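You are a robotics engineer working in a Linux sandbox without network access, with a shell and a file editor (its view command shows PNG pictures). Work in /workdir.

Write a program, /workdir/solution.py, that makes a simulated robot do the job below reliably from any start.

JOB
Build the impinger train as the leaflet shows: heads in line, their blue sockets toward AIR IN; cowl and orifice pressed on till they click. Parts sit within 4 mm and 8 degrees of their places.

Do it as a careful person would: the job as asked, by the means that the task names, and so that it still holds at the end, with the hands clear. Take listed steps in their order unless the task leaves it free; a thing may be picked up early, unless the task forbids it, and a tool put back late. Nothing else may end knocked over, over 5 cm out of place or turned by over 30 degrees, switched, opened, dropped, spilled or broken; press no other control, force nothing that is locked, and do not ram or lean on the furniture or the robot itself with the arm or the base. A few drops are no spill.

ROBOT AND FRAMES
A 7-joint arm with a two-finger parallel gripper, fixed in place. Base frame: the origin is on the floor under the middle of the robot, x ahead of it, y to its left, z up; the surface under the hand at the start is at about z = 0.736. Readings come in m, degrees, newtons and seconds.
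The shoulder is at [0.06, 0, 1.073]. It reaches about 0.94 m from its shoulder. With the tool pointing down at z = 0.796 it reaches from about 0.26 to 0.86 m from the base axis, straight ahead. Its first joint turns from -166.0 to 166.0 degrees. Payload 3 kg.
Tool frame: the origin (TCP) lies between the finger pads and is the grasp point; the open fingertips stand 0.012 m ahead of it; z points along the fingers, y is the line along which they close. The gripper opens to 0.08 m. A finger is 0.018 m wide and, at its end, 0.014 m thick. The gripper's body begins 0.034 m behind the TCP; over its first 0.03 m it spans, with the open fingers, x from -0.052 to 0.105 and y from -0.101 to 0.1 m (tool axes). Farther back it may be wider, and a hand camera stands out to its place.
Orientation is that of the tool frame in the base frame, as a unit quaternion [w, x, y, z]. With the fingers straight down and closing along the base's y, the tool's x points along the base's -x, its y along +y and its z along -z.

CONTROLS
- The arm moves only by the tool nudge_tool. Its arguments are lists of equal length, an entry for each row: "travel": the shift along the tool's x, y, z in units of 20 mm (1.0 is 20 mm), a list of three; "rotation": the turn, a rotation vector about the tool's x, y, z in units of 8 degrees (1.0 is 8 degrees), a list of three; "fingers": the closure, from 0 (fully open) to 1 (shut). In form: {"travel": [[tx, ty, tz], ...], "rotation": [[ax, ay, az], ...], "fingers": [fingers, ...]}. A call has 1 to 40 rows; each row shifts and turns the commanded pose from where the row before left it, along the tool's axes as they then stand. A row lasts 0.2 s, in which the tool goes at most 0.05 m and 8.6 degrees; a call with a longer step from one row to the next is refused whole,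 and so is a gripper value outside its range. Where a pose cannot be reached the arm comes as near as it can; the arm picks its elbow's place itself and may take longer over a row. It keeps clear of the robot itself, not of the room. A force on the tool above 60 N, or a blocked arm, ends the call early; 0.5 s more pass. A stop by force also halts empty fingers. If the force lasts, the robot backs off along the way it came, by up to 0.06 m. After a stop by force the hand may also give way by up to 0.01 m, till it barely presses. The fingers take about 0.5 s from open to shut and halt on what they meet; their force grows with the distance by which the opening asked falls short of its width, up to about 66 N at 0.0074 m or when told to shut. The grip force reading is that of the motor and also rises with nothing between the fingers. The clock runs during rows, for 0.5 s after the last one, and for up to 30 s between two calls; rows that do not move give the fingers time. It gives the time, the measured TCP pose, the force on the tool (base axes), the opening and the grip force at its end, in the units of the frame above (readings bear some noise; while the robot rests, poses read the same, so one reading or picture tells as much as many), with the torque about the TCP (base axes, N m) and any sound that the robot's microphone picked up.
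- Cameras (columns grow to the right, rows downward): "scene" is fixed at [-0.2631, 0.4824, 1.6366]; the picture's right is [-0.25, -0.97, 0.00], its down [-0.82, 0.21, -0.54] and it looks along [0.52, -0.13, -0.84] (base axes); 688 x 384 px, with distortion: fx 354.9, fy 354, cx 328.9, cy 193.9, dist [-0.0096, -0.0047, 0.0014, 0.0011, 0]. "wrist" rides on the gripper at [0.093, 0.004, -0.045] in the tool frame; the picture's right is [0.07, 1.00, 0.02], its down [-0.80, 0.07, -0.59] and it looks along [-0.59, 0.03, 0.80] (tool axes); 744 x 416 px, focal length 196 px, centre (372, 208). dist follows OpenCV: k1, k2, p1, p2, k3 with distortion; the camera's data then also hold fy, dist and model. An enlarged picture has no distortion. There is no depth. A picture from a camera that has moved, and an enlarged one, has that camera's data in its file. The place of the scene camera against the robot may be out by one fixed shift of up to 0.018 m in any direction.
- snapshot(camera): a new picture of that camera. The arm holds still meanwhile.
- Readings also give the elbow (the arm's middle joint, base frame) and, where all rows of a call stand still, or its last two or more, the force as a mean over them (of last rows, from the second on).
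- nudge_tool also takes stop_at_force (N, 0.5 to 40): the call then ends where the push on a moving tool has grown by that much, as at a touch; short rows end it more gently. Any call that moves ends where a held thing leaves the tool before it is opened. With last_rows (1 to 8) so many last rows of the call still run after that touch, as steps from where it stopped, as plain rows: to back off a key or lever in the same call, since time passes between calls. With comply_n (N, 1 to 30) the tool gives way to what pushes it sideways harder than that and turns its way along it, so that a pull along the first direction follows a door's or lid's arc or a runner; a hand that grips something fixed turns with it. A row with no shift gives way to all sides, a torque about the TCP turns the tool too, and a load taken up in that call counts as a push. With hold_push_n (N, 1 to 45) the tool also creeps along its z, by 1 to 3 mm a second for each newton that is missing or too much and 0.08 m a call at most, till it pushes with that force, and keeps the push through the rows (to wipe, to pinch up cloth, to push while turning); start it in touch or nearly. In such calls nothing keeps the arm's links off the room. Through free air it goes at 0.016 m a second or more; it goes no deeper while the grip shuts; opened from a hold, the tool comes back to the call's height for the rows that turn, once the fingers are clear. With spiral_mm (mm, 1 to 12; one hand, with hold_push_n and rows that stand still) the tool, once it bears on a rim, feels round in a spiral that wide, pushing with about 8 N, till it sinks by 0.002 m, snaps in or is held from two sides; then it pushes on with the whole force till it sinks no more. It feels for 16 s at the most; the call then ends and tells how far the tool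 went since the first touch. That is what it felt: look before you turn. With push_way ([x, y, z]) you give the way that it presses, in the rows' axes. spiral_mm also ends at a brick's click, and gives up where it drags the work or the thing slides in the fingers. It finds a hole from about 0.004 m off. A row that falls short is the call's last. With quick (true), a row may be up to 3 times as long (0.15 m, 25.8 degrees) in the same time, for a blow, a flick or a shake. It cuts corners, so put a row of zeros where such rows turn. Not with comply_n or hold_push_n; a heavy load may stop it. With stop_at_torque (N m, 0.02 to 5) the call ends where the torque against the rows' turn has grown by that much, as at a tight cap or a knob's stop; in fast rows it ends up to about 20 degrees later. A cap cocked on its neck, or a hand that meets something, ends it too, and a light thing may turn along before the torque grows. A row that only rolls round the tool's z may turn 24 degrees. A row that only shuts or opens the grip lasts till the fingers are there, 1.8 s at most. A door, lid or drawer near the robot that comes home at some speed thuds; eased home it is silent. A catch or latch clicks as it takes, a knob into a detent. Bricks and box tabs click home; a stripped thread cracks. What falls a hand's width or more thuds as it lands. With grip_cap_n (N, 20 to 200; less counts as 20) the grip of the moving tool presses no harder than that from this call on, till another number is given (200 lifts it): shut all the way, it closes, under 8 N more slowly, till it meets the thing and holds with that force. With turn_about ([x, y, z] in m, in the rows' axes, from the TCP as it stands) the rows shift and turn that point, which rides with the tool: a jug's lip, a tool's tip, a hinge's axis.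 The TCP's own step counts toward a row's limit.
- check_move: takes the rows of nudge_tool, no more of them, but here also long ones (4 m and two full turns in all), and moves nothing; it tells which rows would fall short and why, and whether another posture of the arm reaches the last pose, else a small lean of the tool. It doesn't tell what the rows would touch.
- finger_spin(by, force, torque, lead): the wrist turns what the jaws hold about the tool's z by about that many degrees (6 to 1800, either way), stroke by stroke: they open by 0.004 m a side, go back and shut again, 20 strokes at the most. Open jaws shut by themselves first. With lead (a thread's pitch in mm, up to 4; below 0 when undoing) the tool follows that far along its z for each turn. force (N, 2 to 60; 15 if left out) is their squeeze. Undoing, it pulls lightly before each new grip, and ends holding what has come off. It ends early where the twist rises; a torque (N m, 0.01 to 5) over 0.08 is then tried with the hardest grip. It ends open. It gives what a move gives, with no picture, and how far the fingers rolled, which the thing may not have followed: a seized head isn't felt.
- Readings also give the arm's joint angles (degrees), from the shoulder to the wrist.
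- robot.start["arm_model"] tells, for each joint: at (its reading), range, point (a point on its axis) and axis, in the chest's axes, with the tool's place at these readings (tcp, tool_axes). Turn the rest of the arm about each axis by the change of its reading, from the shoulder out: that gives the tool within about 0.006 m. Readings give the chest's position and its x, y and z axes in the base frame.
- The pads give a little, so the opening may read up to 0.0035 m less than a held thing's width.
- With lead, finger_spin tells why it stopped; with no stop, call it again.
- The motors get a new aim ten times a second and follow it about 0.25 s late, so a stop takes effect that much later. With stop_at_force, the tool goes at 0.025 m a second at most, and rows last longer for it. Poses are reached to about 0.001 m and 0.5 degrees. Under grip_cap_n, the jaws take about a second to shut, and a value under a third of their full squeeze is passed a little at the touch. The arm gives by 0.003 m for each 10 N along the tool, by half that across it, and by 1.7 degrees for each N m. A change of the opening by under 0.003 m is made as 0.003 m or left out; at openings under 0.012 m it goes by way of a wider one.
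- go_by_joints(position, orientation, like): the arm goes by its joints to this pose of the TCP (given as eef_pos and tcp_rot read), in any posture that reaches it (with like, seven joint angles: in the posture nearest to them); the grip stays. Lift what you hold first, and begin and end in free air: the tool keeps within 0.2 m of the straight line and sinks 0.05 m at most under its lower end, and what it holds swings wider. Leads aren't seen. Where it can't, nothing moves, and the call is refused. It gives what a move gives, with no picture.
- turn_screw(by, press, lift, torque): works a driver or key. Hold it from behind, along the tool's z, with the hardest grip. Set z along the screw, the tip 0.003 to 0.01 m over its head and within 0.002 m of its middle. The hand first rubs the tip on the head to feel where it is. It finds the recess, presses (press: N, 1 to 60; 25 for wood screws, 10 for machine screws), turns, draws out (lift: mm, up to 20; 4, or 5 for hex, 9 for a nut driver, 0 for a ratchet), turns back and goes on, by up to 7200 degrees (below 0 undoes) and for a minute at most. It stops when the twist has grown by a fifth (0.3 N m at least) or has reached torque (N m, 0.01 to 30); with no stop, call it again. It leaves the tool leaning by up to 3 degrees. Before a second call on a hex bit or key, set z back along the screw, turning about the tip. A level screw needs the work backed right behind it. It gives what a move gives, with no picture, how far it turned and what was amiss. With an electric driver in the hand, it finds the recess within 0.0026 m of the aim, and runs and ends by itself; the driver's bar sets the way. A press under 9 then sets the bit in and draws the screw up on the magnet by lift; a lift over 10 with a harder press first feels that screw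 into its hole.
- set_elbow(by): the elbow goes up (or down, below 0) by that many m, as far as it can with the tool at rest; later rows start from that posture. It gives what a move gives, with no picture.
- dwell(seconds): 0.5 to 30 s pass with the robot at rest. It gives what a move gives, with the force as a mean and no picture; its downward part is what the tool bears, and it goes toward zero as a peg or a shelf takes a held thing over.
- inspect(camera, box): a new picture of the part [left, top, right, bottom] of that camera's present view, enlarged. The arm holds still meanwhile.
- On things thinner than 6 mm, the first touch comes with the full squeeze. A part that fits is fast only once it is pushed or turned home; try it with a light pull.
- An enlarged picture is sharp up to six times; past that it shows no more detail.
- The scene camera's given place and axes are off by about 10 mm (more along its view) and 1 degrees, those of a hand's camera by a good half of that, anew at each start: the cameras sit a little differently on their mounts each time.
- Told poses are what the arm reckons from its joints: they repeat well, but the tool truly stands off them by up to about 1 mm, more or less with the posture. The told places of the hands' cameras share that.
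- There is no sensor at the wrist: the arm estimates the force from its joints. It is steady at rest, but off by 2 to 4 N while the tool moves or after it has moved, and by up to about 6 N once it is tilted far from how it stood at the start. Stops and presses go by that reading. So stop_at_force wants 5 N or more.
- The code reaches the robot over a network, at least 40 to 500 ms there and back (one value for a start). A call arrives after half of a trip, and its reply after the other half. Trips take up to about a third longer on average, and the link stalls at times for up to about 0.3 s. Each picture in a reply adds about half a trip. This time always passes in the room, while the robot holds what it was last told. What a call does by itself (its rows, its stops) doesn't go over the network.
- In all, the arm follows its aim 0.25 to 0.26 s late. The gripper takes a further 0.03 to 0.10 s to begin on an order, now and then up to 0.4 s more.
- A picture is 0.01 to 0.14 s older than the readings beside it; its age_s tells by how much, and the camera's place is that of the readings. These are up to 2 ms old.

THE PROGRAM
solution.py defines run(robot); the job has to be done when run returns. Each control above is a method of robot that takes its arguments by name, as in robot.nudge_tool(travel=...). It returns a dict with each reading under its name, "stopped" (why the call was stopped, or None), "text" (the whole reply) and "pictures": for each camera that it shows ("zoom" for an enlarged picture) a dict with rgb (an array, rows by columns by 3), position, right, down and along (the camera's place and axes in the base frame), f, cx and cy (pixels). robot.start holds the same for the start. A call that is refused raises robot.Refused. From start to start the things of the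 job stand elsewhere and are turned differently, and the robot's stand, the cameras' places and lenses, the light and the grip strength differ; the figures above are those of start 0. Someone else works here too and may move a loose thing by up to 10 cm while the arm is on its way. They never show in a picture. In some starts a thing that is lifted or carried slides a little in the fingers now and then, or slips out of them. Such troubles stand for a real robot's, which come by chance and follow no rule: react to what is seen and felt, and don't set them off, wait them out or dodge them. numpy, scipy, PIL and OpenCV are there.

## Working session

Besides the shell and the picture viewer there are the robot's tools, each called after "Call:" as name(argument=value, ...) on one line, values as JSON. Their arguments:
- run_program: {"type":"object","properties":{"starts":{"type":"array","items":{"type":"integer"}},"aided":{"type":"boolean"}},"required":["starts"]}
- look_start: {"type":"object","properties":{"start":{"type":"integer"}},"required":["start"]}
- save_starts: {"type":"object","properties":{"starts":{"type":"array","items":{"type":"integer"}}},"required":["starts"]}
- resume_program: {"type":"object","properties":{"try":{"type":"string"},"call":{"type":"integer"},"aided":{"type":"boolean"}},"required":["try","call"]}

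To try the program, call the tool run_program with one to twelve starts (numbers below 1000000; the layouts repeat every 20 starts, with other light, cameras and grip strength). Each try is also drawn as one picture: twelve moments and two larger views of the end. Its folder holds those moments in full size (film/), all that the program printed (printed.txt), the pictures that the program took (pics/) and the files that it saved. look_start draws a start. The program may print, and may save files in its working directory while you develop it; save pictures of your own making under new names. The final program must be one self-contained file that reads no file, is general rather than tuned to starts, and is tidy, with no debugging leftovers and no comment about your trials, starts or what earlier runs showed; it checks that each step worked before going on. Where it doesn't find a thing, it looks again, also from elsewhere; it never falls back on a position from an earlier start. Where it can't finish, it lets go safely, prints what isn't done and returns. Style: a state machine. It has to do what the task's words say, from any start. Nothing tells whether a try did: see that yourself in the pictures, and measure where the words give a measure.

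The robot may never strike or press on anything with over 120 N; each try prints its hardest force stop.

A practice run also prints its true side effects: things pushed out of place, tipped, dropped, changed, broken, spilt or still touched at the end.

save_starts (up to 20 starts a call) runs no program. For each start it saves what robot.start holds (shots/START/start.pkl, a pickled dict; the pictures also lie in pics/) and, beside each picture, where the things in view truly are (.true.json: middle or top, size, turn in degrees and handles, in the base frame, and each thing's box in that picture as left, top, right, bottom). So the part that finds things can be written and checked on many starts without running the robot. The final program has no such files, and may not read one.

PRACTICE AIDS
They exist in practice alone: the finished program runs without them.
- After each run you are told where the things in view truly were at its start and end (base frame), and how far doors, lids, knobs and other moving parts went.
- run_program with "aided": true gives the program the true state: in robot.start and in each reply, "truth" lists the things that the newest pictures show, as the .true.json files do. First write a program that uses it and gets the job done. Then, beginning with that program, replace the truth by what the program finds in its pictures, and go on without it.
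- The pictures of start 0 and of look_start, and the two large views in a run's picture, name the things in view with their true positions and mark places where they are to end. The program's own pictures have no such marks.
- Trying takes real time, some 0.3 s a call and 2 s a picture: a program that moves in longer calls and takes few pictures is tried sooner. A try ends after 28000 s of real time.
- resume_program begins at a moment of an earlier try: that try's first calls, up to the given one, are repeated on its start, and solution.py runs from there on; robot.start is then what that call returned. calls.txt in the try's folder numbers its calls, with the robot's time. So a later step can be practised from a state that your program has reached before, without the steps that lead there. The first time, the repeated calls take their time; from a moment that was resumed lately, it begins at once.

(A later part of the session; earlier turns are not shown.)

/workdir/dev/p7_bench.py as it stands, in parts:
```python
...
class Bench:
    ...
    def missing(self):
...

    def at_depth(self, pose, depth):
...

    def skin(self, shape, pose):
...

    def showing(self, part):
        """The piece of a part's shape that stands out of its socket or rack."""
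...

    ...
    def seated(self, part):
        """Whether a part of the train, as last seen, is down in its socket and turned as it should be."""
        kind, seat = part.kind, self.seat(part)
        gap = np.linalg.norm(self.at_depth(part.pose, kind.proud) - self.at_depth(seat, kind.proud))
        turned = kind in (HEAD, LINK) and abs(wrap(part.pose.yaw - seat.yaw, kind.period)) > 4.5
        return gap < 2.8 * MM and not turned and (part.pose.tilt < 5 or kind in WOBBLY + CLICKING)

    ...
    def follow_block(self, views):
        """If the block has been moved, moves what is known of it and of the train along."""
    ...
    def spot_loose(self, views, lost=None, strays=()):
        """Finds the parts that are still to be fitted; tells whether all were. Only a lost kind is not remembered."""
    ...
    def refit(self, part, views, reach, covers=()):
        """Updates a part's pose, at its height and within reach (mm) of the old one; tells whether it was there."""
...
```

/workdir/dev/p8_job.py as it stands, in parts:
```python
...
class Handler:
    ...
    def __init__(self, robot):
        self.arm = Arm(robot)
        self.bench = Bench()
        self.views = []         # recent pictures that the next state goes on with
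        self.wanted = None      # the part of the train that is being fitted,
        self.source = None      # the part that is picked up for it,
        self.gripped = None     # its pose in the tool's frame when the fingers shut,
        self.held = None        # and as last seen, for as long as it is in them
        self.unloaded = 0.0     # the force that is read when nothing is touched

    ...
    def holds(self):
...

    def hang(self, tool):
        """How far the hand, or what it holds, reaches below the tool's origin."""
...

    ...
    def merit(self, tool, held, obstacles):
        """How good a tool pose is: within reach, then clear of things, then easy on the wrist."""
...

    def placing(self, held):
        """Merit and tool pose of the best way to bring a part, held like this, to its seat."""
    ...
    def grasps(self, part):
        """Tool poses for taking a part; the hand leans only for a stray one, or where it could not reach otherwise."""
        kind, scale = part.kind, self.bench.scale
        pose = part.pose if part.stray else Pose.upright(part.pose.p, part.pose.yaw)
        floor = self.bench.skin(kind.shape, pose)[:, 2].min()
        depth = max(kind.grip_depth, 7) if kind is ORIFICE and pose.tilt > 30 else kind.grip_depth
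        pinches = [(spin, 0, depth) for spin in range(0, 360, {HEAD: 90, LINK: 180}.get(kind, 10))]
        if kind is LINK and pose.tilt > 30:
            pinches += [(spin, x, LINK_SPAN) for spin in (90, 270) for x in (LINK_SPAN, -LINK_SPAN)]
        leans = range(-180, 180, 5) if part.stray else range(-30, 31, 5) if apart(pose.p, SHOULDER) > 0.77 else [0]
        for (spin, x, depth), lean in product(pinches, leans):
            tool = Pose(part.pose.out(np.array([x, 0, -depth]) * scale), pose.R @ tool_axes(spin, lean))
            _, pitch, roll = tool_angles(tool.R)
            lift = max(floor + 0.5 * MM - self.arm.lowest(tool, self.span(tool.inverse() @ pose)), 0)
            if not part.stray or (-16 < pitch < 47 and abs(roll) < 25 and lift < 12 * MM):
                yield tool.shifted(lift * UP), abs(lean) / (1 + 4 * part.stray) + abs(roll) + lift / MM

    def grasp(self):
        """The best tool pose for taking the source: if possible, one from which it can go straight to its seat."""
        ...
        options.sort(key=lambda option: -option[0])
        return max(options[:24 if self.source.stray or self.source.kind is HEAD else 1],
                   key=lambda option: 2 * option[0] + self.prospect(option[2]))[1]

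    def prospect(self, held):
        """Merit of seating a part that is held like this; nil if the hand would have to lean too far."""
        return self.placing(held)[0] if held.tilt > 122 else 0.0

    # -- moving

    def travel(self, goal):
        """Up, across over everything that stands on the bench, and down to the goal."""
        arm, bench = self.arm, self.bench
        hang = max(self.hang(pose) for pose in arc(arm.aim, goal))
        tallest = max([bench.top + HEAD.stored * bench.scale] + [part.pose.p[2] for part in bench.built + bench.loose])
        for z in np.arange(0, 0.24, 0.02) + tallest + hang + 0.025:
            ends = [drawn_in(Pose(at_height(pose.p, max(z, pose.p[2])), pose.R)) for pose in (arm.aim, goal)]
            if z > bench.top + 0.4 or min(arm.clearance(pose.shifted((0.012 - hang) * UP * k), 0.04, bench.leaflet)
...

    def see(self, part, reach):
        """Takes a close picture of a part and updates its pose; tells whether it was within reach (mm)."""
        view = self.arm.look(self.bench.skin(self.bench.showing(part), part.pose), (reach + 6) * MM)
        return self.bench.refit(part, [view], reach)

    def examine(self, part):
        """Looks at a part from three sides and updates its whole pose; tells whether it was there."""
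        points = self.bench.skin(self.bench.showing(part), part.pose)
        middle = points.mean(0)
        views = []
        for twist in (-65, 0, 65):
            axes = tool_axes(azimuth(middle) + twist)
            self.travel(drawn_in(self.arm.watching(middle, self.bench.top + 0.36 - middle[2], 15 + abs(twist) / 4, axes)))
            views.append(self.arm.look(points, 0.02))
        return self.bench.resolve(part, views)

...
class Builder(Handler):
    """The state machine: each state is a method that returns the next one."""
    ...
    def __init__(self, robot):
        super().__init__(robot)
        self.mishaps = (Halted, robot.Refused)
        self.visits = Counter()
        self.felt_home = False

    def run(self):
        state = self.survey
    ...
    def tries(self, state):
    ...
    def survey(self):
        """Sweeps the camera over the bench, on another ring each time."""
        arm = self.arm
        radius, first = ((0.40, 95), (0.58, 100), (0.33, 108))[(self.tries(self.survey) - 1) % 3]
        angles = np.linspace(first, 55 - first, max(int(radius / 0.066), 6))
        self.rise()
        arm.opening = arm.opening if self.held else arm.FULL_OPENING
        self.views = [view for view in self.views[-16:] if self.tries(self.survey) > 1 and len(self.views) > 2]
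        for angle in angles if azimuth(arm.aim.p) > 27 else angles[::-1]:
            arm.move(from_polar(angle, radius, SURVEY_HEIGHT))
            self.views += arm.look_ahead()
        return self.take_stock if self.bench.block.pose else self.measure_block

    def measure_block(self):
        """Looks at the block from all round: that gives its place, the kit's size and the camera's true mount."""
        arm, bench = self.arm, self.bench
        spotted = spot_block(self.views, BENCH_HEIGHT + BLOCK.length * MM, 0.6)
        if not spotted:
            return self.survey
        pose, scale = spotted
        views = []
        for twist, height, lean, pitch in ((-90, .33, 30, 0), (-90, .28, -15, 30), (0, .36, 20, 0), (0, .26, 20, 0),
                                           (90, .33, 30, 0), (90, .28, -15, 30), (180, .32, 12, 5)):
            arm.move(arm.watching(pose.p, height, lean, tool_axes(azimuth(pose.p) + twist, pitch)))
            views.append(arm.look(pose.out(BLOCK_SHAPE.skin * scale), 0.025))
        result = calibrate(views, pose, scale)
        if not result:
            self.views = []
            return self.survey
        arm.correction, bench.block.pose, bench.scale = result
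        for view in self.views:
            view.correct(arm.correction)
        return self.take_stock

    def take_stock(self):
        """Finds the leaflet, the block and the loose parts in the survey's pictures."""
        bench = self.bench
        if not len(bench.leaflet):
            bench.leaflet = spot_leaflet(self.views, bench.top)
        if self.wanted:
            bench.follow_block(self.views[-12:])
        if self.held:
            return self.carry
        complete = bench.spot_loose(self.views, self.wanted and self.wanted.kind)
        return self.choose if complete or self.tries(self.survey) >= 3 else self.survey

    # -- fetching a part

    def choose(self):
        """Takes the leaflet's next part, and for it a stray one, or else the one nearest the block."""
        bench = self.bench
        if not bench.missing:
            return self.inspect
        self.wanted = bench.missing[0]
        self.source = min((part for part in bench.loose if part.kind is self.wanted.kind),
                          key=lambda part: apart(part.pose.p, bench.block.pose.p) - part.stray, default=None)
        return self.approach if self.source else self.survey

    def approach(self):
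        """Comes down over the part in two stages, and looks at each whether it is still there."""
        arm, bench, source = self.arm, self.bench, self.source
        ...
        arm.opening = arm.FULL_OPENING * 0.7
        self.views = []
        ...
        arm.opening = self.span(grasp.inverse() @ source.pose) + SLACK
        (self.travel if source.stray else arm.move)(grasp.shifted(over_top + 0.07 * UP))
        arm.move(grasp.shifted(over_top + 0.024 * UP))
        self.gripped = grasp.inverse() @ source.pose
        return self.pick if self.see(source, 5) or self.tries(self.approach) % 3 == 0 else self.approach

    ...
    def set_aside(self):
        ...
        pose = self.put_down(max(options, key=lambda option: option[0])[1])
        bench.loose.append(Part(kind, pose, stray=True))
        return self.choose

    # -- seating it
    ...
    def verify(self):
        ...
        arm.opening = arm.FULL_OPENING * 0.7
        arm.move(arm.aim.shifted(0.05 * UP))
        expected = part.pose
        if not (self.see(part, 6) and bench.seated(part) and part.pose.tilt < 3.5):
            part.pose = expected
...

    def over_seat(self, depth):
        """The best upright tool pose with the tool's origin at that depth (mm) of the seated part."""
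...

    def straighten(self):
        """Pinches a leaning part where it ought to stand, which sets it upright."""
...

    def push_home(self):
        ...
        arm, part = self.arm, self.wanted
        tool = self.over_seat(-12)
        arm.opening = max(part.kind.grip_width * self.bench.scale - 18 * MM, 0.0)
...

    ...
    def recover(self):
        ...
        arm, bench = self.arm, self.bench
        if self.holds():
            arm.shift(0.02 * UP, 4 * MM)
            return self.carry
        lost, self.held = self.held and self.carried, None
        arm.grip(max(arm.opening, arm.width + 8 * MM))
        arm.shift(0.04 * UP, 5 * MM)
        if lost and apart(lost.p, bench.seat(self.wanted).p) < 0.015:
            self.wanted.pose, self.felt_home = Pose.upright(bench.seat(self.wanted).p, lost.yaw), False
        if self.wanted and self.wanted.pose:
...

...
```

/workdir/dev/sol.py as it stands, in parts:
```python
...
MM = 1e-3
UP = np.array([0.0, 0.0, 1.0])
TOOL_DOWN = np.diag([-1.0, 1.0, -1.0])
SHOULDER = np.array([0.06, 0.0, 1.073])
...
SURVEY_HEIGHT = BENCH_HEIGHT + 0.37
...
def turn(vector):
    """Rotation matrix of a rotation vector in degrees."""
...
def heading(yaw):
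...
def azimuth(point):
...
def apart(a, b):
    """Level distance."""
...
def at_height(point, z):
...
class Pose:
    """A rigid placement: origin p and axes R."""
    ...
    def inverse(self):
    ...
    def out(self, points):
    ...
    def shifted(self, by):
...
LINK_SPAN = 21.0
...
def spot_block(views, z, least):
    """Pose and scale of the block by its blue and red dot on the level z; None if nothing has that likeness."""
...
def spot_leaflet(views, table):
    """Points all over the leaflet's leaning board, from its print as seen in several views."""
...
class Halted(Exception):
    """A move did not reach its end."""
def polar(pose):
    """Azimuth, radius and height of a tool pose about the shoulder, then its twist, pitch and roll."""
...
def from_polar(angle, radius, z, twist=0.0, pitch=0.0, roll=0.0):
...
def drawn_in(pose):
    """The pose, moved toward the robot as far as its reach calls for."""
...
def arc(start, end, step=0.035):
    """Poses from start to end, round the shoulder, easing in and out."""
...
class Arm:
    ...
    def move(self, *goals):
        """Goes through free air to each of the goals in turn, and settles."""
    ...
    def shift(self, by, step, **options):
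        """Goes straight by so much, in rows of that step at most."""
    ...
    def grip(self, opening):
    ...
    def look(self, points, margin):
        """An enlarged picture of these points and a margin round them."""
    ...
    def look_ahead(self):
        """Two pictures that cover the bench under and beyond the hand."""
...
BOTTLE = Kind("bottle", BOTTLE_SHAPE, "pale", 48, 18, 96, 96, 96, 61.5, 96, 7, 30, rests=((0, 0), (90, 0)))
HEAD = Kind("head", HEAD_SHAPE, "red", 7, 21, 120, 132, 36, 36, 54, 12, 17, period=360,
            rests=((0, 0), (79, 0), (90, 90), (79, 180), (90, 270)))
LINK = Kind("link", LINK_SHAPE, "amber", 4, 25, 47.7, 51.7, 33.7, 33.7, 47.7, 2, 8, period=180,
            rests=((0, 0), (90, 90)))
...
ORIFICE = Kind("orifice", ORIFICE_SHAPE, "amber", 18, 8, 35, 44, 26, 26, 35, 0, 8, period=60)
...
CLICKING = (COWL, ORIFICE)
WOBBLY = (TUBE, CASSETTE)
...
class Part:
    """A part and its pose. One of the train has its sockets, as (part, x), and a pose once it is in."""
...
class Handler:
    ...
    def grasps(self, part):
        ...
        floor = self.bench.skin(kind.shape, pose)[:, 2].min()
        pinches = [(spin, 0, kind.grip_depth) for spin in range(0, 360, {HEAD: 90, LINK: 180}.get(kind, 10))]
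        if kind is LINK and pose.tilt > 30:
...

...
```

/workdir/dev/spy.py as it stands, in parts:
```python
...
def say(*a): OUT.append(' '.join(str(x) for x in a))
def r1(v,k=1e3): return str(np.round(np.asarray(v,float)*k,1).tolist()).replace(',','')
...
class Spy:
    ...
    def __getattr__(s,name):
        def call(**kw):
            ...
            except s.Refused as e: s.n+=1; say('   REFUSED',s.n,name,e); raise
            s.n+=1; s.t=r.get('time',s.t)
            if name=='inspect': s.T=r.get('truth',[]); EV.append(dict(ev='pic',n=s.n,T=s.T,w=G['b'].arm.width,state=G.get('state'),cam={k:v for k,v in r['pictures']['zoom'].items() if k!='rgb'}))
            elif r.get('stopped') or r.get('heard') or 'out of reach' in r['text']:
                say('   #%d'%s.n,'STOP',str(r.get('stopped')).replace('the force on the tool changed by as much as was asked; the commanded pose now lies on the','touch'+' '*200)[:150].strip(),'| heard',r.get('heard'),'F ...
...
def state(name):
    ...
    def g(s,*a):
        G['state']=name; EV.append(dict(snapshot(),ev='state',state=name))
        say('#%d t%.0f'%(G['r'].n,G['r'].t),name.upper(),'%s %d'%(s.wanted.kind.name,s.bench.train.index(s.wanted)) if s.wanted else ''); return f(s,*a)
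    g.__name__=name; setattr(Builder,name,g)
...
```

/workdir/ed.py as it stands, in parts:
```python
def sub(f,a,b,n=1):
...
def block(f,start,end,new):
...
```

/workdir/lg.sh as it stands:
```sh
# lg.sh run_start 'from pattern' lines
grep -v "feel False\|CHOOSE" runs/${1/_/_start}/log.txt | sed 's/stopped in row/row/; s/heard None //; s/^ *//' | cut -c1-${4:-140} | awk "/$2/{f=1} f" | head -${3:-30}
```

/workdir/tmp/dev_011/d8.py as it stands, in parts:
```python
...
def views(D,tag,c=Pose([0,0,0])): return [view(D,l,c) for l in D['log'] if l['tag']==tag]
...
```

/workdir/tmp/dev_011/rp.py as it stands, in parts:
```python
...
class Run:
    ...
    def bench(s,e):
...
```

```bash
cd /workdir; python3 - <<'E'
from ed import *
f='p8_job.py'
sub(f,'''        depth = max(kind.grip_depth, 7) if kind is ORIFICE and pose.tilt > 30 else kind.grip_depth
        pinches = [(spin, 0, depth) for spin''','''        pinches = [(spin, 0, kind.grip_depth) for spin''')
sub(f,'''        self.views = []         # recent pictures that the next state goes on with
''','''        self.views = []         # recent close pictures of one thing
''')
sub(f,'''    # -- moving
''','''    def vantage(self, tool):
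        """A tool pose over the wanted part; for a link, turned so that the camera sees it from the side."""
        obstacles = self.bench.obstacles()
        turned = [Pose(tool.p, turn(side * (self.wanted.kind is LINK) * UP) @ tool.R) for side in (-60, 60)]
        return max(turned, key=lambda pose: self.merit(pose, Pose(tool.p), obstacles)
                   - abs(polar(pose)[3] - polar(tool)[3]))

    # -- moving
''')
block(f,'    def see(self, part, reach):','    def examine(','''    def see(self, part, reach):
        """Takes a close picture of a part and updates its pose; tells whether it was within reach (mm)."""
        view = self.arm.look(self.bench.skin(self.bench.showing(part), part.pose), (reach + 6) * MM)
        self.views = self.views + [view] if part.kind is LINK else [view]
        return self.bench.refit(part, self.views, reach)

''')
sub(f,'''        self.felt_home = False

    def run''','''        self.sweep = []         # pictures of the whole bench, taken since anything was last handled
        self.last_seen = None   # where the wanted part was last known to be
        self.felt_home = False  # whether it was felt to reach its seat

    def run''')
block(f,'        self.views = [view for view in self.views[-16:]','        return self.take_stock if','''        self.sweep = self.sweep[-16:]
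        for angle in angles if azimuth(arm.aim.p) > 27 else angles[::-1]:
            arm.move(from_polar(angle, radius, SURVEY_HEIGHT))
            self.sweep += arm.look_ahead()
''')
sub(f,'spot_block(self.views, BENCH','spot_block(self.sweep, BENCH')
sub(f,'''            self.views = []
            return self.survey''','''            self.sweep = []
            return self.survey''')
sub(f,'''        for view in self.views:
            view.correct''','''        for view in self.sweep:
            view.correct''')
block(f,'        if not len(bench.leaflet):','    # -- fetching','''        if not len(bench.leaflet):
            bench.leaflet = spot_leaflet(self.sweep, bench.top)
        if self.wanted:
            bench.follow_block(self.sweep[-12:])
        if self.held:
            return self.carry
        lost, rounds = self.wanted and self.wanted.kind, self.tries(self.survey)
        strays = bench.strays(self.sweep, lost, self.last_seen, 0.2 * rounds) if lost else ()
        return self.choose if bench.spot_loose(self.sweep, lost, strays) or rounds >= 3 else self.survey

''')
sub(f,'''        self.wanted = bench.missing[0]
        self.source = min((part for part in bench.loose if part.kind is self.wanted.kind),
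                          key=lambda part: apart(part.pose.p, bench.block.pose.p) - part.stray, default=None)
''','''        self.source = min((part for part in bench.loose if part.kind is bench.missing[0].kind),
                          key=lambda part: apart(part.pose.p, bench.block.pose.p) - part.stray, default=None)
        if self.wanted is not bench.missing[0]:
            self.wanted, self.last_seen = bench.missing[0], (self.source or bench.block).pose.p
''')
sub(f,'''        self.views = []
        if not source.stray:
            self.travel(self.grasp().shifted(over_top + 0.08 * UP))''','''        self.views, self.sweep = [], []
        if not source.stray:
            self.travel(self.vantage(self.grasp().shifted(over_top + 0.08 * UP)))''')
sub(f,'''        (self.travel if source.stray else arm.move)(grasp.shifted(over_top + 0.07 * UP))
''','''        (self.travel if source.stray or source.kind is LINK else arm.move)(grasp.shifted(over_top + 0.07 * UP))
''')
sub(f,'''        self.gripped = grasp.inverse() @ source.pose
        return self.pick if''','''        self.gripped, self.last_seen = grasp.inverse() @ source.pose, source.pose.p
        return self.pick if''')
sub(f,'''        bench.loose.append(Part(kind, pose, stray=True))
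''','''        bench.loose.append(Part(kind, pose, stray=True))
        self.last_seen = pose.p
''')
sub(f,'''        arm.move(arm.aim.shifted(0.05 * UP))
        expected = part.pose
''','''        arm.move(self.vantage(drawn_in(arm.aim.shifted(0.05 * UP))))
        expected, self.last_seen, self.views = part.pose, part.pose.p, []
''')
block(f,'    def over_seat(','    def straighten(','')
sub(f,'tool = self.over_seat(-12)','tool = self.placing(Pose(12 * MM * UP, TOOL_DOWN))[1]')
block(f,'        if self.holds():\n            arm.shift(0.02','        if lost and apart','''        if self.holds():
            arm.move(drawn_in(arm.aim.shifted(0.02 * UP)))
            return self.carry if not self.source.stray or self.prospect(self.held) > self.FEASIBLE else self.set_aside
        lost, self.held = self.held and self.carried, None
        self.last_seen = lost.p if lost else self.last_seen
        arm.grip(max(arm.opening, arm.width + 8 * MM))
        arm.move(drawn_in(arm.aim.shifted(0.04 * UP)))
''')
sub('p7_bench.py','''        gap = np.linalg.norm(self.at_depth(part.pose, kind.proud) - self.at_depth(seat, kind.proud))
''','''        depth = LINK_SPAN if kind is LINK else kind.proud
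        gap = np.linalg.norm(self.at_depth(part.pose, depth) - self.at_depth(seat, depth))
''')
sub('p7_bench.py','return gap < 2.8 * MM and not turned and (part.pose.tilt < 5 or kind in WOBBLY + CLICKING)','return gap < 3 * MM and not turned and (part.pose.tilt < 5 or kind not in (BOTTLE, HEAD))')
sub('spy.py',"""'%s %d'%(s.wanted.kind.name,s.bench.train.index(s.wanted)) if s.wanted else '')""","""'%s %d'%(s.wanted.kind.name,s.bench.train.index(s.wanted)) if s.wanted else '', 'elbow %.0f'%((s.arm.elbow-SHOULDER)@heading(azimuth(s.arm.tool.out([0,0,-.2]))+90)*1e3) if name in('pick','insert','recover') else '')""")
sub('spy.py',"""            s.n+=1; s.t=r.get('time',s.t)
""","""            s.n+=1; s.t=r.get('time',s.t)
            if name=='set_elbow': say('   #%d SET_ELBOW'%s.n,r1(G['b'].arm.elbow),r1(r['elbow']),'moved',r1(G['b'].arm.tool.p-r['eef_pos']),r['joint angles'])
""")
E
cat > dev/slip.py <<'E'


# ---- dev: lets go of some parts on the way, to practise the recovery
_carry=Builder.carry
def carry(s):
    if 'plan' not in G:
        G['rng']=np.random.default_rng(int(abs(s.arm.mount.p.sum())*1e7)+SEED)
        G['plan']=[int(G['rng'].choice(c)) for c in GROUPS]
    i=s.bench.train.index(s.wanted); arm,bench=s.arm,s.bench
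    if i in G['plan']:
        G['plan'].remove(i); kind=s.wanted.kind
        z=max([bench.top+.135]+[p.pose.p[2] for p in bench.built])+.025+s.hang(arm.aim)
        up=drawn_in(Pose(at_height(arm.aim.p,z),arm.aim.R)); goal=s.placing(s.held)[1]
        path=arc(up,Pose(at_height(goal.p,z),goal.R)); k=G['rng'].uniform(.25,.65); arm.move(up,path[int(k*len(path))])
        arm.grip(arm.width+.006); arm.grip(0.0); say('DROP',kind.name,r1(arm.tool.p)); raise Halted('dropped')
    return _carry(s)
Builder.carry=carry
E
bash build.sh spy; cat dev/slip.py >> solution.py; echo "SEED=0; GROUPS=[(0,1,2,3,4,5,6,7),(8,9,10,11,12),(11,12,13,14)]" >> solution.py; python3 -c "import solution"; python3 -m pyflakes dev/sol.py 2>&1 | head
```

```text
python3.13: No module named pyflakes
```

Call:
run_program(starts=[22,34,23,26,27,29], aided=true)

```text
start 22: the program ran to its end; ended at 444 s after 204 calls; force stops 0; side effects: none; picture: runs/015_start22/film.png
truly, at the start (base frame, m): impinger bottle middle [0.254, 0.622, 0.792], turned -58.0 degrees; impinger head middle [0.25, 0.821, 0.816], turned 107.0 degrees; impinger bottle middle [0.299, 0.547, 0.792], turned -31.0 degrees; impinger head middle [0.275, 0.766, 0.816], turned 37.0 degrees; impinger bottle middle [0.202, 0.4, 0.792], turned -20.0 degrees; impinger head middle [0.3, 0.711, 0.816], turned -76.0 degrees; impinger bottle middle [0.21, 0.543, 0.792], turned -6.0 degrees; impinger head middle [0.325, 0.656, 0.816], turned 111.0 degrees; amber link tube middle [0.498, 0.149, 0.772], turned 131.0 degrees; amber link tube middle [0.551, 0.088, 0.772], turned 131.0 degrees; amber link tube middle [0.603, 0.027, 0.772], turned 131.0 degrees; inlet filter cassette middle [0.548, 0.203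, 0.773], turned -13.0 degrees; drying tube middle [0.625, 0.113, 0.787], turned -101.0 degrees; inlet cowl middle [0.584, 0.146, 0.777], turned 61.0 degrees; brass orifice middle [0.664, 0.069, 0.771], turned 124.0 degrees; fittings holder middle [0.578, 0.112, 0.753], turned -49.0 degrees
truly, at the end (base frame, m): impinger bottle middle [0.254, 0.622, 0.792], turned -58.0 degrees; impinger head middle [0.25, 0.821, 0.816], turned 107.0 degrees; impinger bottle middle [0.233, 0.501, 0.762], turned -45.0 degrees; impinger head middle [0.275, 0.766, 0.816], turned 37.0 degrees; impinger bottle middle [0.478, 0.288, 0.799], turned -56.0 degrees; impinger head middle [0.3, 0.711, 0.816], turned -76.0 degrees; impinger bottle middle [0.212, 0.545, 0.792], turned -6.0 degrees; impinger head middle [0.325, 0.656, 0.816], turned 111.0 degrees; amber link tube middle [0.498, 0.149, 0.772], turned 131.0 degrees; amber link tube middle [0.551, 0.088, 0.772], turned 131.0 degrees; amber link tube middle [0.603, 0.027, 0.772], turned 131.0 degrees; inlet filter cassette middle [0.548, 0.203, 0.773], turned -13.0 degrees; drying tube middle [0.625, 0.113, 0.787], turned -101.0 degrees; inlet cowl middle [0.584, 0.146, 0.777], turned 61.0 degrees; brass orifice middle [0.664, 0.069, 0.771], turned 124.0 degrees; cooling block middle [0.396, 0.348, 0.765], turned -36.0 degrees
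Not done: bottle, bottle, bottle, head, head, head, head, link, link, link, drying tube, cassette, cowl, orifice. The step 'carry' kept failing.
again: [('survey', None, 2), ('take_stock', None, 2), ('approach', 1, 3), ('pick', 1, 3), ('lift', 1, 3), ('carry', 1, 10), ('recover', 1, 9), ('choose', 1, 2), ('align', 1, 8)]

start 34: the program ran to its end; ended at 589 s after 296 calls; force stops 0; side effects: none; picture: runs/015_start34/film.png
truly, at the start (base frame, m): impinger bottle middle [0.202, 0.485, 0.794], turned -48.0 degrees; impinger head middle [0.291, 0.749, 0.817], turned 15.0 degrees; impinger bottle middle [0.087, 0.5, 0.794], turned -27.0 degrees; impinger head middle [0.306, 0.692, 0.817], turned -165.0 degrees; impinger bottle middle [0.211, 0.4, 0.794], turned -54.0 degrees; impinger head middle [0.32, 0.635, 0.817], turned 50.0 degrees; impinger bottle middle [0.28, 0.39, 0.794], turned -54.0 degrees; impinger head middle [0.335, 0.578, 0.817], turned -62.0 degrees; amber link tube middle [0.584, 0.116, 0.774], turned 116.0 degrees; amber link tube middle [0.619, 0.046, 0.774], turned 118.0 degrees; amber link tube middle [0.654, -0.025, 0.774], turned 116.0 degrees; inlet filter cassette middle [0.643, 0.155, 0.775], turned -79.0 degrees; drying tube middle [0.695, 0.051, 0.788], turned -69.0 degrees; inlet cowl middle [0.657, 0.094, 0.779], turned 176.0 degrees; brass orifice middle [0.72, 0.0, 0.773], turned 38.0 degrees; cooling block middle [0.448, 0.294, 0.767], turned -2.0 degrees
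truly, at the end (base frame, m): impinger bottle middle [0.416, 0.295, 0.801], turned -80.0 degrees; impinger head middle [0.291, 0.75, 0.817], turned 15.0 degrees; impinger bottle middle [0.348, 0.297, 0.801], turned -74.0 degrees; impinger head middle [0.451, 0.545, 0.76], turned 10.0 degrees; impinger bottle middle [0.482, 0.294, 0.801], turned -87.0 degrees; impinger head middle [0.482, 0.294, 0.824], turned -2.0 degrees; impinger bottle middle [0.548, 0.292, 0.801], turned -57.0 degrees; impinger head middle [0.548, 0.292, 0.824], turned -1.0 degrees; amber link tube middle [0.584, 0.116, 0.774], turned 116.0 degrees; amber link tube middle [0.619, 0.046, 0.774], turned 118.0 degrees; amber link tube middle [0.654, -0.025, 0.774], turned 116.0 degrees; inlet filter cassette middle [0.643, 0.155, 0.775], turned -79.0 degrees; drying tube middle [0.695, 0.051, 0.788], turned -69.0 degrees; inlet cowl middle [0.657, 0.094, 0.779], turned 176.0 degrees; brass orifice middle [0.72, 0.0, 0.773], turned 38.0 degrees; impinger head stand middle [0.313, 0.664, 0.794], turned -76.0 degrees
Not done: head, head, link, link, link, drying tube, cassette, cowl, orifice. The step 'carry' kept failing.
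again: [('approach', 6, 2), ('pick', 6, 2), ('lift', 6, 2), ('carry', 6, 10), ('recover', 6, 9), ('align', 6, 8)]

start 23: the program ran to its end; ended at 547 s after 273 calls; force stops 0; side effects: none; picture: runs/015_start23/film.png
truly, at the start (base frame, m): impinger bottle middle [0.306, 0.485, 0.784], turned -72.0 degrees; impinger head middle [0.604, 0.465, 0.807], turned 120.0 degrees; impinger bottle middle [0.353, 0.303, 0.784], turned -77.0 degrees; impinger head middle [0.617, 0.408, 0.807], turned 142.0 degrees; impinger bottle middle [0.494, 0.371, 0.784], turned -101.0 degrees; impinger head middle [0.63, 0.351, 0.807], turned -162.0 degrees; impinger bottle middle [0.416, 0.237, 0.784], turned -90.0 degrees; impinger head middle [0.643, 0.294, 0.807], turned -76.0 degrees; amber link tube middle [0.506, -0.06, 0.764], turned 105.0 degrees; amber link tube middle [0.526, -0.136, 0.764], turned -76.0 degrees; amber link tube middle [0.547, -0.211, 0.764], turned 105.0 degrees; inlet filter cassette middle [0.571, -0.034, 0.765], turned 18.0 degrees; drying tube middle [0.602, -0.145, 0.778], turned 102.0 degrees; inlet cowl middle [0.595, -0.103, 0.769], turned 7.0 degrees; brass orifice middle [0.617, -0.2, 0.763], turned -133.0 degrees; cooling block middle [0.523, 0.192, 0.757], turned -76.0 degrees
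truly, at the end (base frame, m): impinger bottle middle [0.498, 0.289, 0.79], turned -86.0 degrees; impinger head middle [0.604, 0.465, 0.807], turned 120.0 degrees; impinger bottle middle [0.515, 0.224, 0.79], turned -90.0 degrees; impinger head middle [0.617, 0.408, 0.807], turned 142.0 degrees; impinger bottle middle [0.532, 0.159, 0.79], turned -86.0 degrees; impinger head middle [0.63, 0.351, 0.807], turned -162.0 degrees; impinger bottle middle [0.548, 0.095, 0.79], turned -108.0 degrees; impinger head middle [0.688, 0.189, 0.751], turned -157.0 degrees; amber link tube middle [0.506, -0.06, 0.764], turned 105.0 degrees; amber link tube middle [0.526, -0.136, 0.764], turned -76.0 degrees; amber link tube middle [0.547, -0.211, 0.764], turned 105.0 degrees; inlet filter cassette middle [0.571, -0.034, 0.765], turned 18.0 degrees; drying tube middle [0.602, -0.145, 0.778], turned 102.0 degrees; inlet cowl middle [0.595, -0.103, 0.769], turned 7.0 degrees; brass orifice middle [0.617, -0.2, 0.763], turned -133.0 degrees; leaflet middle [0.838, 0.351, 0.864], turned -73.0 degrees
Not done: head, head, head, head, link, link, link, drying tube, cassette, cowl, orifice. The step 'approach' kept failing.
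again: [('approach', 4, 10), ('pick', 4, 9), ('recover', 4, 9), ('choose', 4, 9)]

start 26: the program ran to its end; ended at 688 s after 305 calls; force stops 0; side effects: none; picture: runs/015_start26/film.png
truly, at the start (base frame, m): impinger bottle middle [0.319, 0.445, 0.791], turned -59.0 degrees; impinger head middle [0.538, 0.49, 0.814], turned -87.0 degrees; impinger bottle middle [0.413, 0.354, 0.791], turned -80.0 degrees; impinger head middle [0.571, 0.44, 0.814], turned 15.0 degrees; impinger bottle middle [0.441, 0.215, 0.791], turned -114.0 degrees; impinger head middle [0.603, 0.391, 0.814], turned -51.0 degrees; impinger bottle middle [0.384, 0.257, 0.791], turned -98.0 degrees; impinger head middle [0.635, 0.341, 0.814], turned 172.0 degrees; amber link tube middle [0.545, -0.101, 0.772], turned 81.0 degrees; amber link tube middle [0.533, -0.178, 0.772], turned 81.0 degrees; amber link tube middle [0.521, -0.256, 0.772], turned 81.0 degrees; inlet filter cassette middle [0.616, -0.104, 0.772], turned -102.0 degrees; drying tube middle [0.598, -0.218, 0.785], turned 22.0 degrees; inlet cowl middle [0.607, -0.172, 0.776], turned 81.0 degrees; brass orifice middle [0.59, -0.275, 0.77], turned -105.0 degrees; fittings holder middle [0.568, -0.184, 0.753], turned -99.0 degrees
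truly, at the end (base frame, m): impinger bottle middle [0.531, 0.244, 0.798], turned -96.0 degrees; impinger head middle [0.538, 0.49, 0.814], turned -87.0 degrees; impinger bottle middle [0.523, 0.177, 0.798], turned -112.0 degrees; impinger head middle [0.544, 0.358, 0.758], turned -8.0 degrees; impinger bottle middle [0.509, 0.045, 0.798], turned -122.0 degrees; impinger head middle [0.517, 0.11, 0.821], turned -97.0 degrees; impinger bottle middle [0.516, 0.111, 0.798], turned -119.0 degrees; impinger head middle [0.509, 0.044, 0.821], turned -97.0 degrees; amber link tube middle [0.545, -0.101, 0.772], turned 81.0 degrees; amber link tube middle [0.533, -0.178, 0.772], turned 81.0 degrees; amber link tube middle [0.521, -0.256, 0.772], turned 81.0 degrees; inlet filter cassette middle [0.616, -0.104, 0.772], turned -102.0 degrees; drying tube middle [0.598, -0.218, 0.785], turned 22.0 degrees; inlet cowl middle [0.607, -0.172, 0.776], turned 81.0 degrees; brass orifice middle [0.59, -0.275, 0.77], turned -105.0 degrees; impinger head stand middle [0.586, 0.417, 0.791], turned -57.0 degrees
Not done: head, head, link, link, link, drying tube, cassette, cowl, orifice. The step 'approach' kept failing.
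again: [('approach', 6, 10), ('pick', 6, 4), ('recover', 6, 4), ('choose', 6, 4)]

start 27: the program ran to its end; ended at 660 s after 327 calls; force stops 0; side effects: none; picture: runs/015_start27/film.png
truly, at the start (base frame, m): impinger bottle middle [0.167, 0.556, 0.787], turned -73.0 degrees; impinger head middle [0.286, 0.694, 0.813], turned -171.0 degrees; impinger bottle middle [0.213, 0.614, 0.787], turned -74.0 degrees; impinger head middle [0.336, 0.654, 0.813], turned -42.0 degrees; impinger bottle middle [0.215, 0.394, 0.787], turned -47.0 degrees; impinger head middle [0.385, 0.615, 0.813], turned 141.0 degrees; impinger bottle middle [0.286, 0.495, 0.787], turned -54.0 degrees; impinger head middle [0.435, 0.575, 0.813], turned 10.0 degrees; amber link tube middle [0.566, 0.067, 0.766], turned 146.0 degrees; amber link tube middle [0.636, 0.02, 0.766], turned 146.0 degrees; amber link tube middle [0.707, -0.027, 0.766], turned 146.0 degrees; inlet filter cassette middle [0.601, 0.135, 0.767], turned -133.0 degrees; drying tube middle [0.705, 0.066, 0.781], turned 30.0 degrees; inlet cowl middle [0.655, 0.092, 0.771], turned 159.0 degrees; brass orifice middle [0.756, 0.032, 0.764], turned -48.0 degrees; cooling block middle [0.407, 0.313, 0.759], turned -19.0 degrees
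truly, at the end (base frame, m): impinger bottle middle [0.374, 0.325, 0.795], turned -123.0 degrees; impinger head middle [0.286, 0.694, 0.813], turned -171.0 degrees; impinger bottle middle [0.306, 0.349, 0.795], turned -107.0 degrees; impinger head middle [0.359, 0.403, 0.752], turned 63.0 degrees; impinger bottle middle [0.51, 0.277, 0.795], turned -82.0 degrees; impinger head middle [0.442, 0.301, 0.82], turned -19.0 degrees; impinger bottle middle [0.442, 0.301, 0.795], turned -104.0 degrees; impinger head middle [0.51, 0.277, 0.82], turned -19.0 degrees; amber link tube middle [0.566, 0.067, 0.766], turned 146.0 degrees; amber link tube middle [0.636, 0.02, 0.766], turned 146.0 degrees; amber link tube middle [0.707, -0.027, 0.766], turned 146.0 degrees; inlet filter cassette middle [0.601, 0.135, 0.767], turned -133.0 degrees; drying tube middle [0.705, 0.066, 0.781], turned 30.0 degrees; inlet cowl middle [0.655, 0.092, 0.771], turned 159.0 degrees; brass orifice middle [0.756, 0.032, 0.764], turned -48.0 degrees; cooling block middle [0.407, 0.313, 0.759], turned -19.0 degrees
Not done: head, head, link, link, link, drying tube, cassette, cowl, orifice. The step 'approach' kept failing.
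again: [('approach', 6, 10), ('pick', 6, 9), ('recover', 6, 9), ('choose', 6, 9)]

start 29: the program ran to its end; ended at 448 s after 261 calls; force stops 2, the hardest at 98 N; side effects: none; picture: runs/015_start29/film.png
truly, at the start (base frame, m): impinger bottle middle [0.026, 0.66, 0.789], turned -84.0 degrees; impinger head middle [0.153, 0.796, 0.814], turned -36.0 degrees; impinger bottle middle [0.091, 0.492, 0.789], turned -26.0 degrees; impinger head middle [0.183, 0.739, 0.814], turned 133.0 degrees; impinger bottle middle [0.16, 0.459, 0.789], turned -55.0 degrees; impinger head middle [0.213, 0.681, 0.814], turned -176.0 degrees; impinger bottle middle [0.161, 0.575, 0.789], turned -18.0 degrees; impinger head middle [0.244, 0.624, 0.814], turned -71.0 degrees; amber link tube middle [0.419, 0.147, 0.767], turned 158.0 degrees; amber link tube middle [0.499, 0.114, 0.767], turned 158.0 degrees; amber link tube middle [0.579, 0.082, 0.767], turned -23.0 degrees; inlet filter cassette middle [0.44, 0.222, 0.767], turned -21.0 degrees; drying tube middle [0.558, 0.175, 0.783], turned -5.0 degrees; inlet cowl middle [0.493, 0.213, 0.772], turned -158.0 degrees; brass orifice middle [0.616, 0.151, 0.765], turned -136.0 degrees; cooling block middle [0.382, 0.397, 0.759], turned 12.0 degrees
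truly, at the end (base frame, m): impinger bottle middle [0.274, 0.373, 0.796], turned -117.0 degrees; impinger head middle [0.153, 0.796, 0.814], turned -36.0 degrees; impinger bottle middle [0.345, 0.39, 0.796], turned -59.0 degrees; impinger head middle [0.372, 0.693, 0.753], turned -121.0 degrees; impinger bottle middle [0.49, 0.42, 0.796], turned -87.0 degrees; impinger head middle [0.418, 0.405, 0.822], turned 12.0 degrees; impinger bottle middle [0.418, 0.405, 0.796], turned -20.0 degrees; impinger head middle [0.49, 0.421, 0.822], turned 12.0 degrees; amber link tube middle [0.419, 0.147, 0.767], turned 158.0 degrees; amber link tube middle [0.499, 0.114, 0.767], turned 158.0 degrees; amber link tube middle [0.579, 0.082, 0.767], turned -23.0 degrees; inlet filter cassette middle [0.44, 0.222, 0.767], turned -21.0 degrees; drying tube middle [0.558, 0.175, 0.783], turned -5.0 degrees; inlet cowl middle [0.493, 0.213, 0.772], turned -158.0 degrees; brass orifice middle [0.616, 0.151, 0.765], turned -136.0 degrees; impinger head stand middle [0.198, 0.71, 0.789], turned -62.0 degrees
Not done: head, head, link, link, link, drying tube, cassette, cowl, orifice. The step 'approach' kept failing.
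again: [('approach', 6, 10), ('recover', 6, 9), ('choose', 6, 9)]
```

```bash
cd /workdir; for s in 22 34 23 26 27 29; do echo "== $s"; bash lg.sh 015_$s "DROP" 40 200 | grep -v "SURVEY\|TAKE_ST\|stock\|grip 8.0" | sed 's/the commanded pose.*|/|/; s/out of reach, approached as far as the arm can//' | head -$([ $s = 22 ] && echo 24 || echo 16); done; grep -h SET_ELBOW runs/015*/log.txt | head -5
```

```text
== 22
DROP bottle [384.3 428.2 992.4]
#96 t199 RECOVER bottle 1 elbow -12
#97 grip 8.1
#103 SET_ELBOW [-65.0 -69.0 1366.9] [43.0 -74.0 1391.0] moved [-0.2 0.2 -0.3] [85.7, -27.7, 8.2, 140.5, 4.2, 67.2, -3.6]
#103 STOP None | F [-0.2 1.2 0.1] w 79.5 [25.2 399.3 1109.7] [': row 1']
#118 t226 APPROACH bottle 1 
#119 SET_ELBOW [-76.9 -82.1 1358.1] [-2.0 38.1 1391.0] moved [0.0 -0.2 0.2] [-35.9, -27.4, -3.7, 140.7, -1.7, 67.0, 1.4]
#119 STOP None | F [0.2 0.4 0.1] w 79.5 [366.5 -256.9 1107.5] [': row 1']
#126 resolve bottle True [0.65, 0.73, 0.72, 0.74, 0.35, 0.19, 0.14, 0.57, 0.72, 0.57, 0.56, 0.74, 0.74] err [-0.9 0.0 0.9] tilt 89.9/90 
grasp [-15.3 -15.0 5.2] room 3.6 prospect 0
#130 refit bottle True [0.54, 0.76] err [-1.1 -1.1 1.0] tilt 89.9/90 
#130 t289 PICK bottle 1 elbow -95
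#132 STOP row 29: touch | F [-0.9 -1.0 2.8] w 39.7 [415.0 539.8 760.9] 
#134 grip 29.3
#134 t300 LIFT bottle 1 
#135 t302 SET_ASIDE bottle 1 
#138 STOP row 8: touch | F [0.2 1.3 -0.5] w 29.3 [206.2 472.9 765.4] 
#138 feel True off [153.0 -208.4 -16.3] F [0.2 1.3 -0.5]
#139 grip 39.4
#140 t318 APPROACH bottle 1 
#141 SET_ELBOW [345.1 95.1 1199.9] [189.9 177.1 1315.0] moved [-0.2 -0.4 -0.2] [44.2, 28.6, 25.9, 127.4, -9.5, 40.8, -148.4]
#141 STOP None | F [-0.1 0.8 0.0] w 39.4 [206.7 472.9 795.1] [': row 1']
#148 resolve bottle True [0.77, 0.77, 0.73, 0.72, 0.14, 0.15, 0.12, 0.77, 0.77, 0.77, 0.77, 0.75, 0.73] err [-0.7 -0.1 1.2] tilt 90.3/90 
grasp [152.5 45.3 -0.3] room 3.5 prospect 1012
== 34
DROP head [406.3 471.0 1009.0]
#196 t375 RECOVER head 6 elbow -30
#197 grip 7.9
#203 SET_ELBOW [-72.0 -66.8 1364.1] [22.0 -74.0 1388.9] moved [-0.3 -0.3 0.0] [77.7, -28.4, 15.2, 140.5, 7.9, 67.1, -7.0]
#203 STOP None | F [2.0 0.1 -0.7] w 80.1 [25.8 400.5 1108.9] [': row 1']
#218 t405 APPROACH head 6 
#219 SET_ELBOW [-71.2 -60.0 1366.0] [-43.1 -12.1 1383.1] moved [0.2 0.3 0.2] [-12.5, -30.9, -24.3, 140.4, -13.0, 68.6, 11.0]
#219 STOP None | F [2.2 0.4 -1.1] w 80.1 [364.9 -257.9 1111.7] [': row 1']
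#227 resolve head True [0.55, 0.75, 0.64, 0.55, 0.26, 0.21, 0.15, 0.71, 0.58, 0.44, 0.75, 0.58, 0.51] err [0.5 0.2 -0.0] tilt 78.8/79 dyaw -0.4 
grasp [-41.3 23.8 0.1] room -21.6 prospect 1012
#230 refit head True [0.73, 0.73] err [-1.0 0.7 -0.0] tilt 78.8/79 dyaw -0.4 
#230 t472 PICK head 6 elbow -33
#233 grip 16.1
#233 t479 LIFT head 6 
#234 t483 CARRY head 6 
#236 held None [0.19, 0.28, 0.42] [-9.9 -0.3 -7.5] [-47.0 0.3] err [0.3 0.6 2.9] tilt 0.2/0 dyaw 0.0
== 23
DROP head [610.5 200.8 1000.1]
#145 t216 RECOVER head 4 elbow -9
#166 t239 APPROACH head 4 
#167 SET_ELBOW [-68.0 -70.9 1365.1] [45.1 -76.0 1390.1] moved [-0.2 -0.1 -0.7] [86.6, -28.1, 7.6, 140.7, 3.6, 67.1, -3.0]
#167 STOP None | F [0.4 -1.1 0.4] w 80.0 [24.6 398.1 1110.6] [': row 1']
#173 resolve head True [0.07, 0.21, 0.2, 0.25, 0.31, 0.13, 0.08, 0.34, 0.3, 0.24, 0.29, 0.25, 0.23, 0.35, 0.49, 0.4, 0.38, 0.21, 0.19, 0.12, 0.8, 0.8, 0.63, 0.52, 0.55, 0.52] err [-0.0 -0.0 0.7] tilt 
grasp [-87.9 33.9 -13.3] room -32.4 prospect 1062
#176 refit head True [0.73, 0.73] err [-0.1 -0.1 0.7] tilt 89.6/90 dyaw 0.5 
#176 t303 PICK head 4 elbow 46
#178 STOP row 11: touch | F [-0.7 -2.0 -0.6] w 49.8 [709.8 144.7 784.7] 
#178 t307 RECOVER head 4 elbow 46
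#179 grip 58.0
#180 t309 APPROACH head 4 
#186 resolve head True [0.79, 0.79, 0.8, 0.79, 0.27, 0.21, 0.12, 0.78, 0.79, 0.54, 0.79, 0.67, 0.78] err [-0.0 0.2 -0.3] tilt 88.9/90 dyaw -0.1 
grasp [-87.8 33.3 -12.8] room -32.3 prospect 1062
#189 refit head True [0.75, 0.75] err [-0.0 -0.2 -0.3] tilt 88.9/90 dyaw 0.4 
== 26
DROP head [564.7 320.6 1007.6]
#197 t377 RECOVER head 6 elbow 4
#198 grip 8.2
#219 t409 APPROACH head 6 
#225 resolve head True [0.07, 0.66, 0.51, 0.73, 0.17, 0.15, 0.13, 0.47, 0.73, 0.44, 0.5, 0.42, 0.73] err [-0.5 0.4 0.1] tilt 90.7/90 dyaw -0.5 
grasp [50.2 -10.5 -10.2] room -14.0 prospect 0
#228 refit head False [0.0, 0.0] err [-0.5 0.4 0.1] tilt 90.7/90 dyaw -0.5 
#228 t468 APPROACH head 6 
#234 resolve head True [0.74, 0.74, 0.74, 0.74, 0.22, 0.18, 0.12, 0.73, 0.74, 0.5, 0.74, 0.74, 0.74] err [-0.2 0.6 -0.4] tilt 90.2/90 dyaw -0.5 
grasp [51.1 -15.0 -10.9] room -13.9 prospect 0
#237 refit head False [0.0, 0.0] err [-0.2 0.6 -0.4] tilt 90.2/90 dyaw -0.5 
#237 t495 PICK head 6 elbow -9
#239 STOP row 19: touch | F [0.0 -0.8 -0.3] w 49.9 [537.3 312.1 778.1] 
#239 t502 RECOVER head 6 elbow -6
#240 grip 58.1
#241 t505 APPROACH head 6 
== 27
DROP head [369.6 546.2 1022.2]
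#196 t338 RECOVER head 6 elbow -61
#204 SET_ELBOW [-63.0 -72.1 1367.2] [-9.1 -77.1 1383.0] moved [-0.1 -0.1 0.1] [67.4, -30.8, 24.3, 140.6, 13.1, 68.1, -11.5]
#204 STOP None | F [0.2 -0.7 -0.2] w 80.0 [25.2 398.3 1110.4] [': row 1']
#219 t365 APPROACH head 6 
#225 resolve head True [0.26, 0.75, 0.74, 0.65, 0.34, 0.15, 0.15, 0.32, 0.33, 0.3, 0.4, 0.36, 0.33] err [-0.2 -1.1 2.3] tilt 91.9/90 dyaw -0.4 
grasp [84.6 41.2 -13.3] room -1.2 prospect 1048
#228 refit head True [0.68, 0.68] err [-1.7 -0.4 2.3] tilt 91.9/90 dyaw -0.5 
#228 t422 PICK head 6 elbow -57
#230 STOP row 3: touch | F [-1.3 1.0 2.2] w 53.1 [312.9 425.6 801.9] 
#230 t425 RECOVER head 6 elbow -57
#231 grip 60.9
#232 t428 APPROACH head 6 
#238 resolve head True [0.74, 0.74, 0.73, 0.73, 0.22, 0.19, 0.14, 0.74, 0.72, 0.54, 0.74, 0.67, 0.73] err [-0.3 0.0 -1.1] tilt 88.1/90 dyaw -0.1 
grasp [83.1 42.0 -15.5] room -1.9 prospect 1051
#242 refit head True [0.69, 0.69] err [-1.4 0.3 -1.1] tilt 88.1/90 dyaw -0.4 
== 29
DROP head [255.2 647.7 1025.4]
#198 t317 RECOVER head 6 elbow -53
#219 t337 APPROACH head 6 
#226 resolve head True [0.5, 0.78, 0.78, 0.77, 0.3, 0.16, 0.14, 0.52, 0.42, 0.37, 0.75, 0.5, 0.49] err [0.5 -1.2 2.2] tilt 92.4/90 dyaw -0.2 
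grasp [70.5 36.5 -14.6] room -25.8 prospect 1012
#229 STOP row 2: the force on the tool passed its limit at 98 N (the readings are from after the stop); | F [0.8 2.1 -1.3] w 56.1 [327.1 722.4 828.1] 
#229 t391 RECOVER head 6 elbow -40
#230 grip 64.0
#232 t395 APPROACH head 6 
#233 STOP None | F [0.6 -0.3 1.9] w 56.1 [317.1 719.4 941.4] [': row 7 (row 7: the arm is stretched; short by 0.005 m and 4.0 degrees)']
#233 t397 RECOVER head 6 elbow 1
#234 grip 64.0
#235 t399 APPROACH head 6 
#236 STOP None | F [2.0 -0.4 -0.1] w 56.1 [304.0 703.9 986.0] [': row 5 (row 5: the arm is stretched; short by 0.003 m and 4.0 degrees)']
#236 t402 RECOVER head 6 elbow 3
#237 grip 64.0
   #103 SET_ELBOW [-65.0 -69.0 1366.9] [43.0 -74.0 1391.0] moved [-0.2 0.2 -0.3] [85.7, -27.7, 8.2, 140.5, 4.2, 67.2, -3.6]
   #119 SET_ELBOW [-76.9 -82.1 1358.1] [-2.0 38.1 1391.0] moved [0.0 -0.2 0.2] [-35.9, -27.4, -3.7, 140.7, -1.7, 67.0, 1.4]
   #141 SET_ELBOW [345.1 95.1 1199.9] [189.9 177.1 1315.0] moved [-0.2 -0.4 -0.2] [44.2, 28.6, 25.9, 127.4, -9.5, 40.8, -148.4]
   #156 SET_ELBOW [212.1 165.9 1310.1] [127.0 197.1 1324.9] moved [0.3 -0.1 0.2] [68.9, 25.1, 6.1, 137.8, -136.4, 32.8, -19.3]
   #166 SET_ELBOW [2.0 143.0 1361.0] [59.8 93.0 1386.0] moved [-0.2 0.2 -0.8] [152.2, 9.3, -95.1, 163.5, 29.7, -25.5, -0.2]
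```

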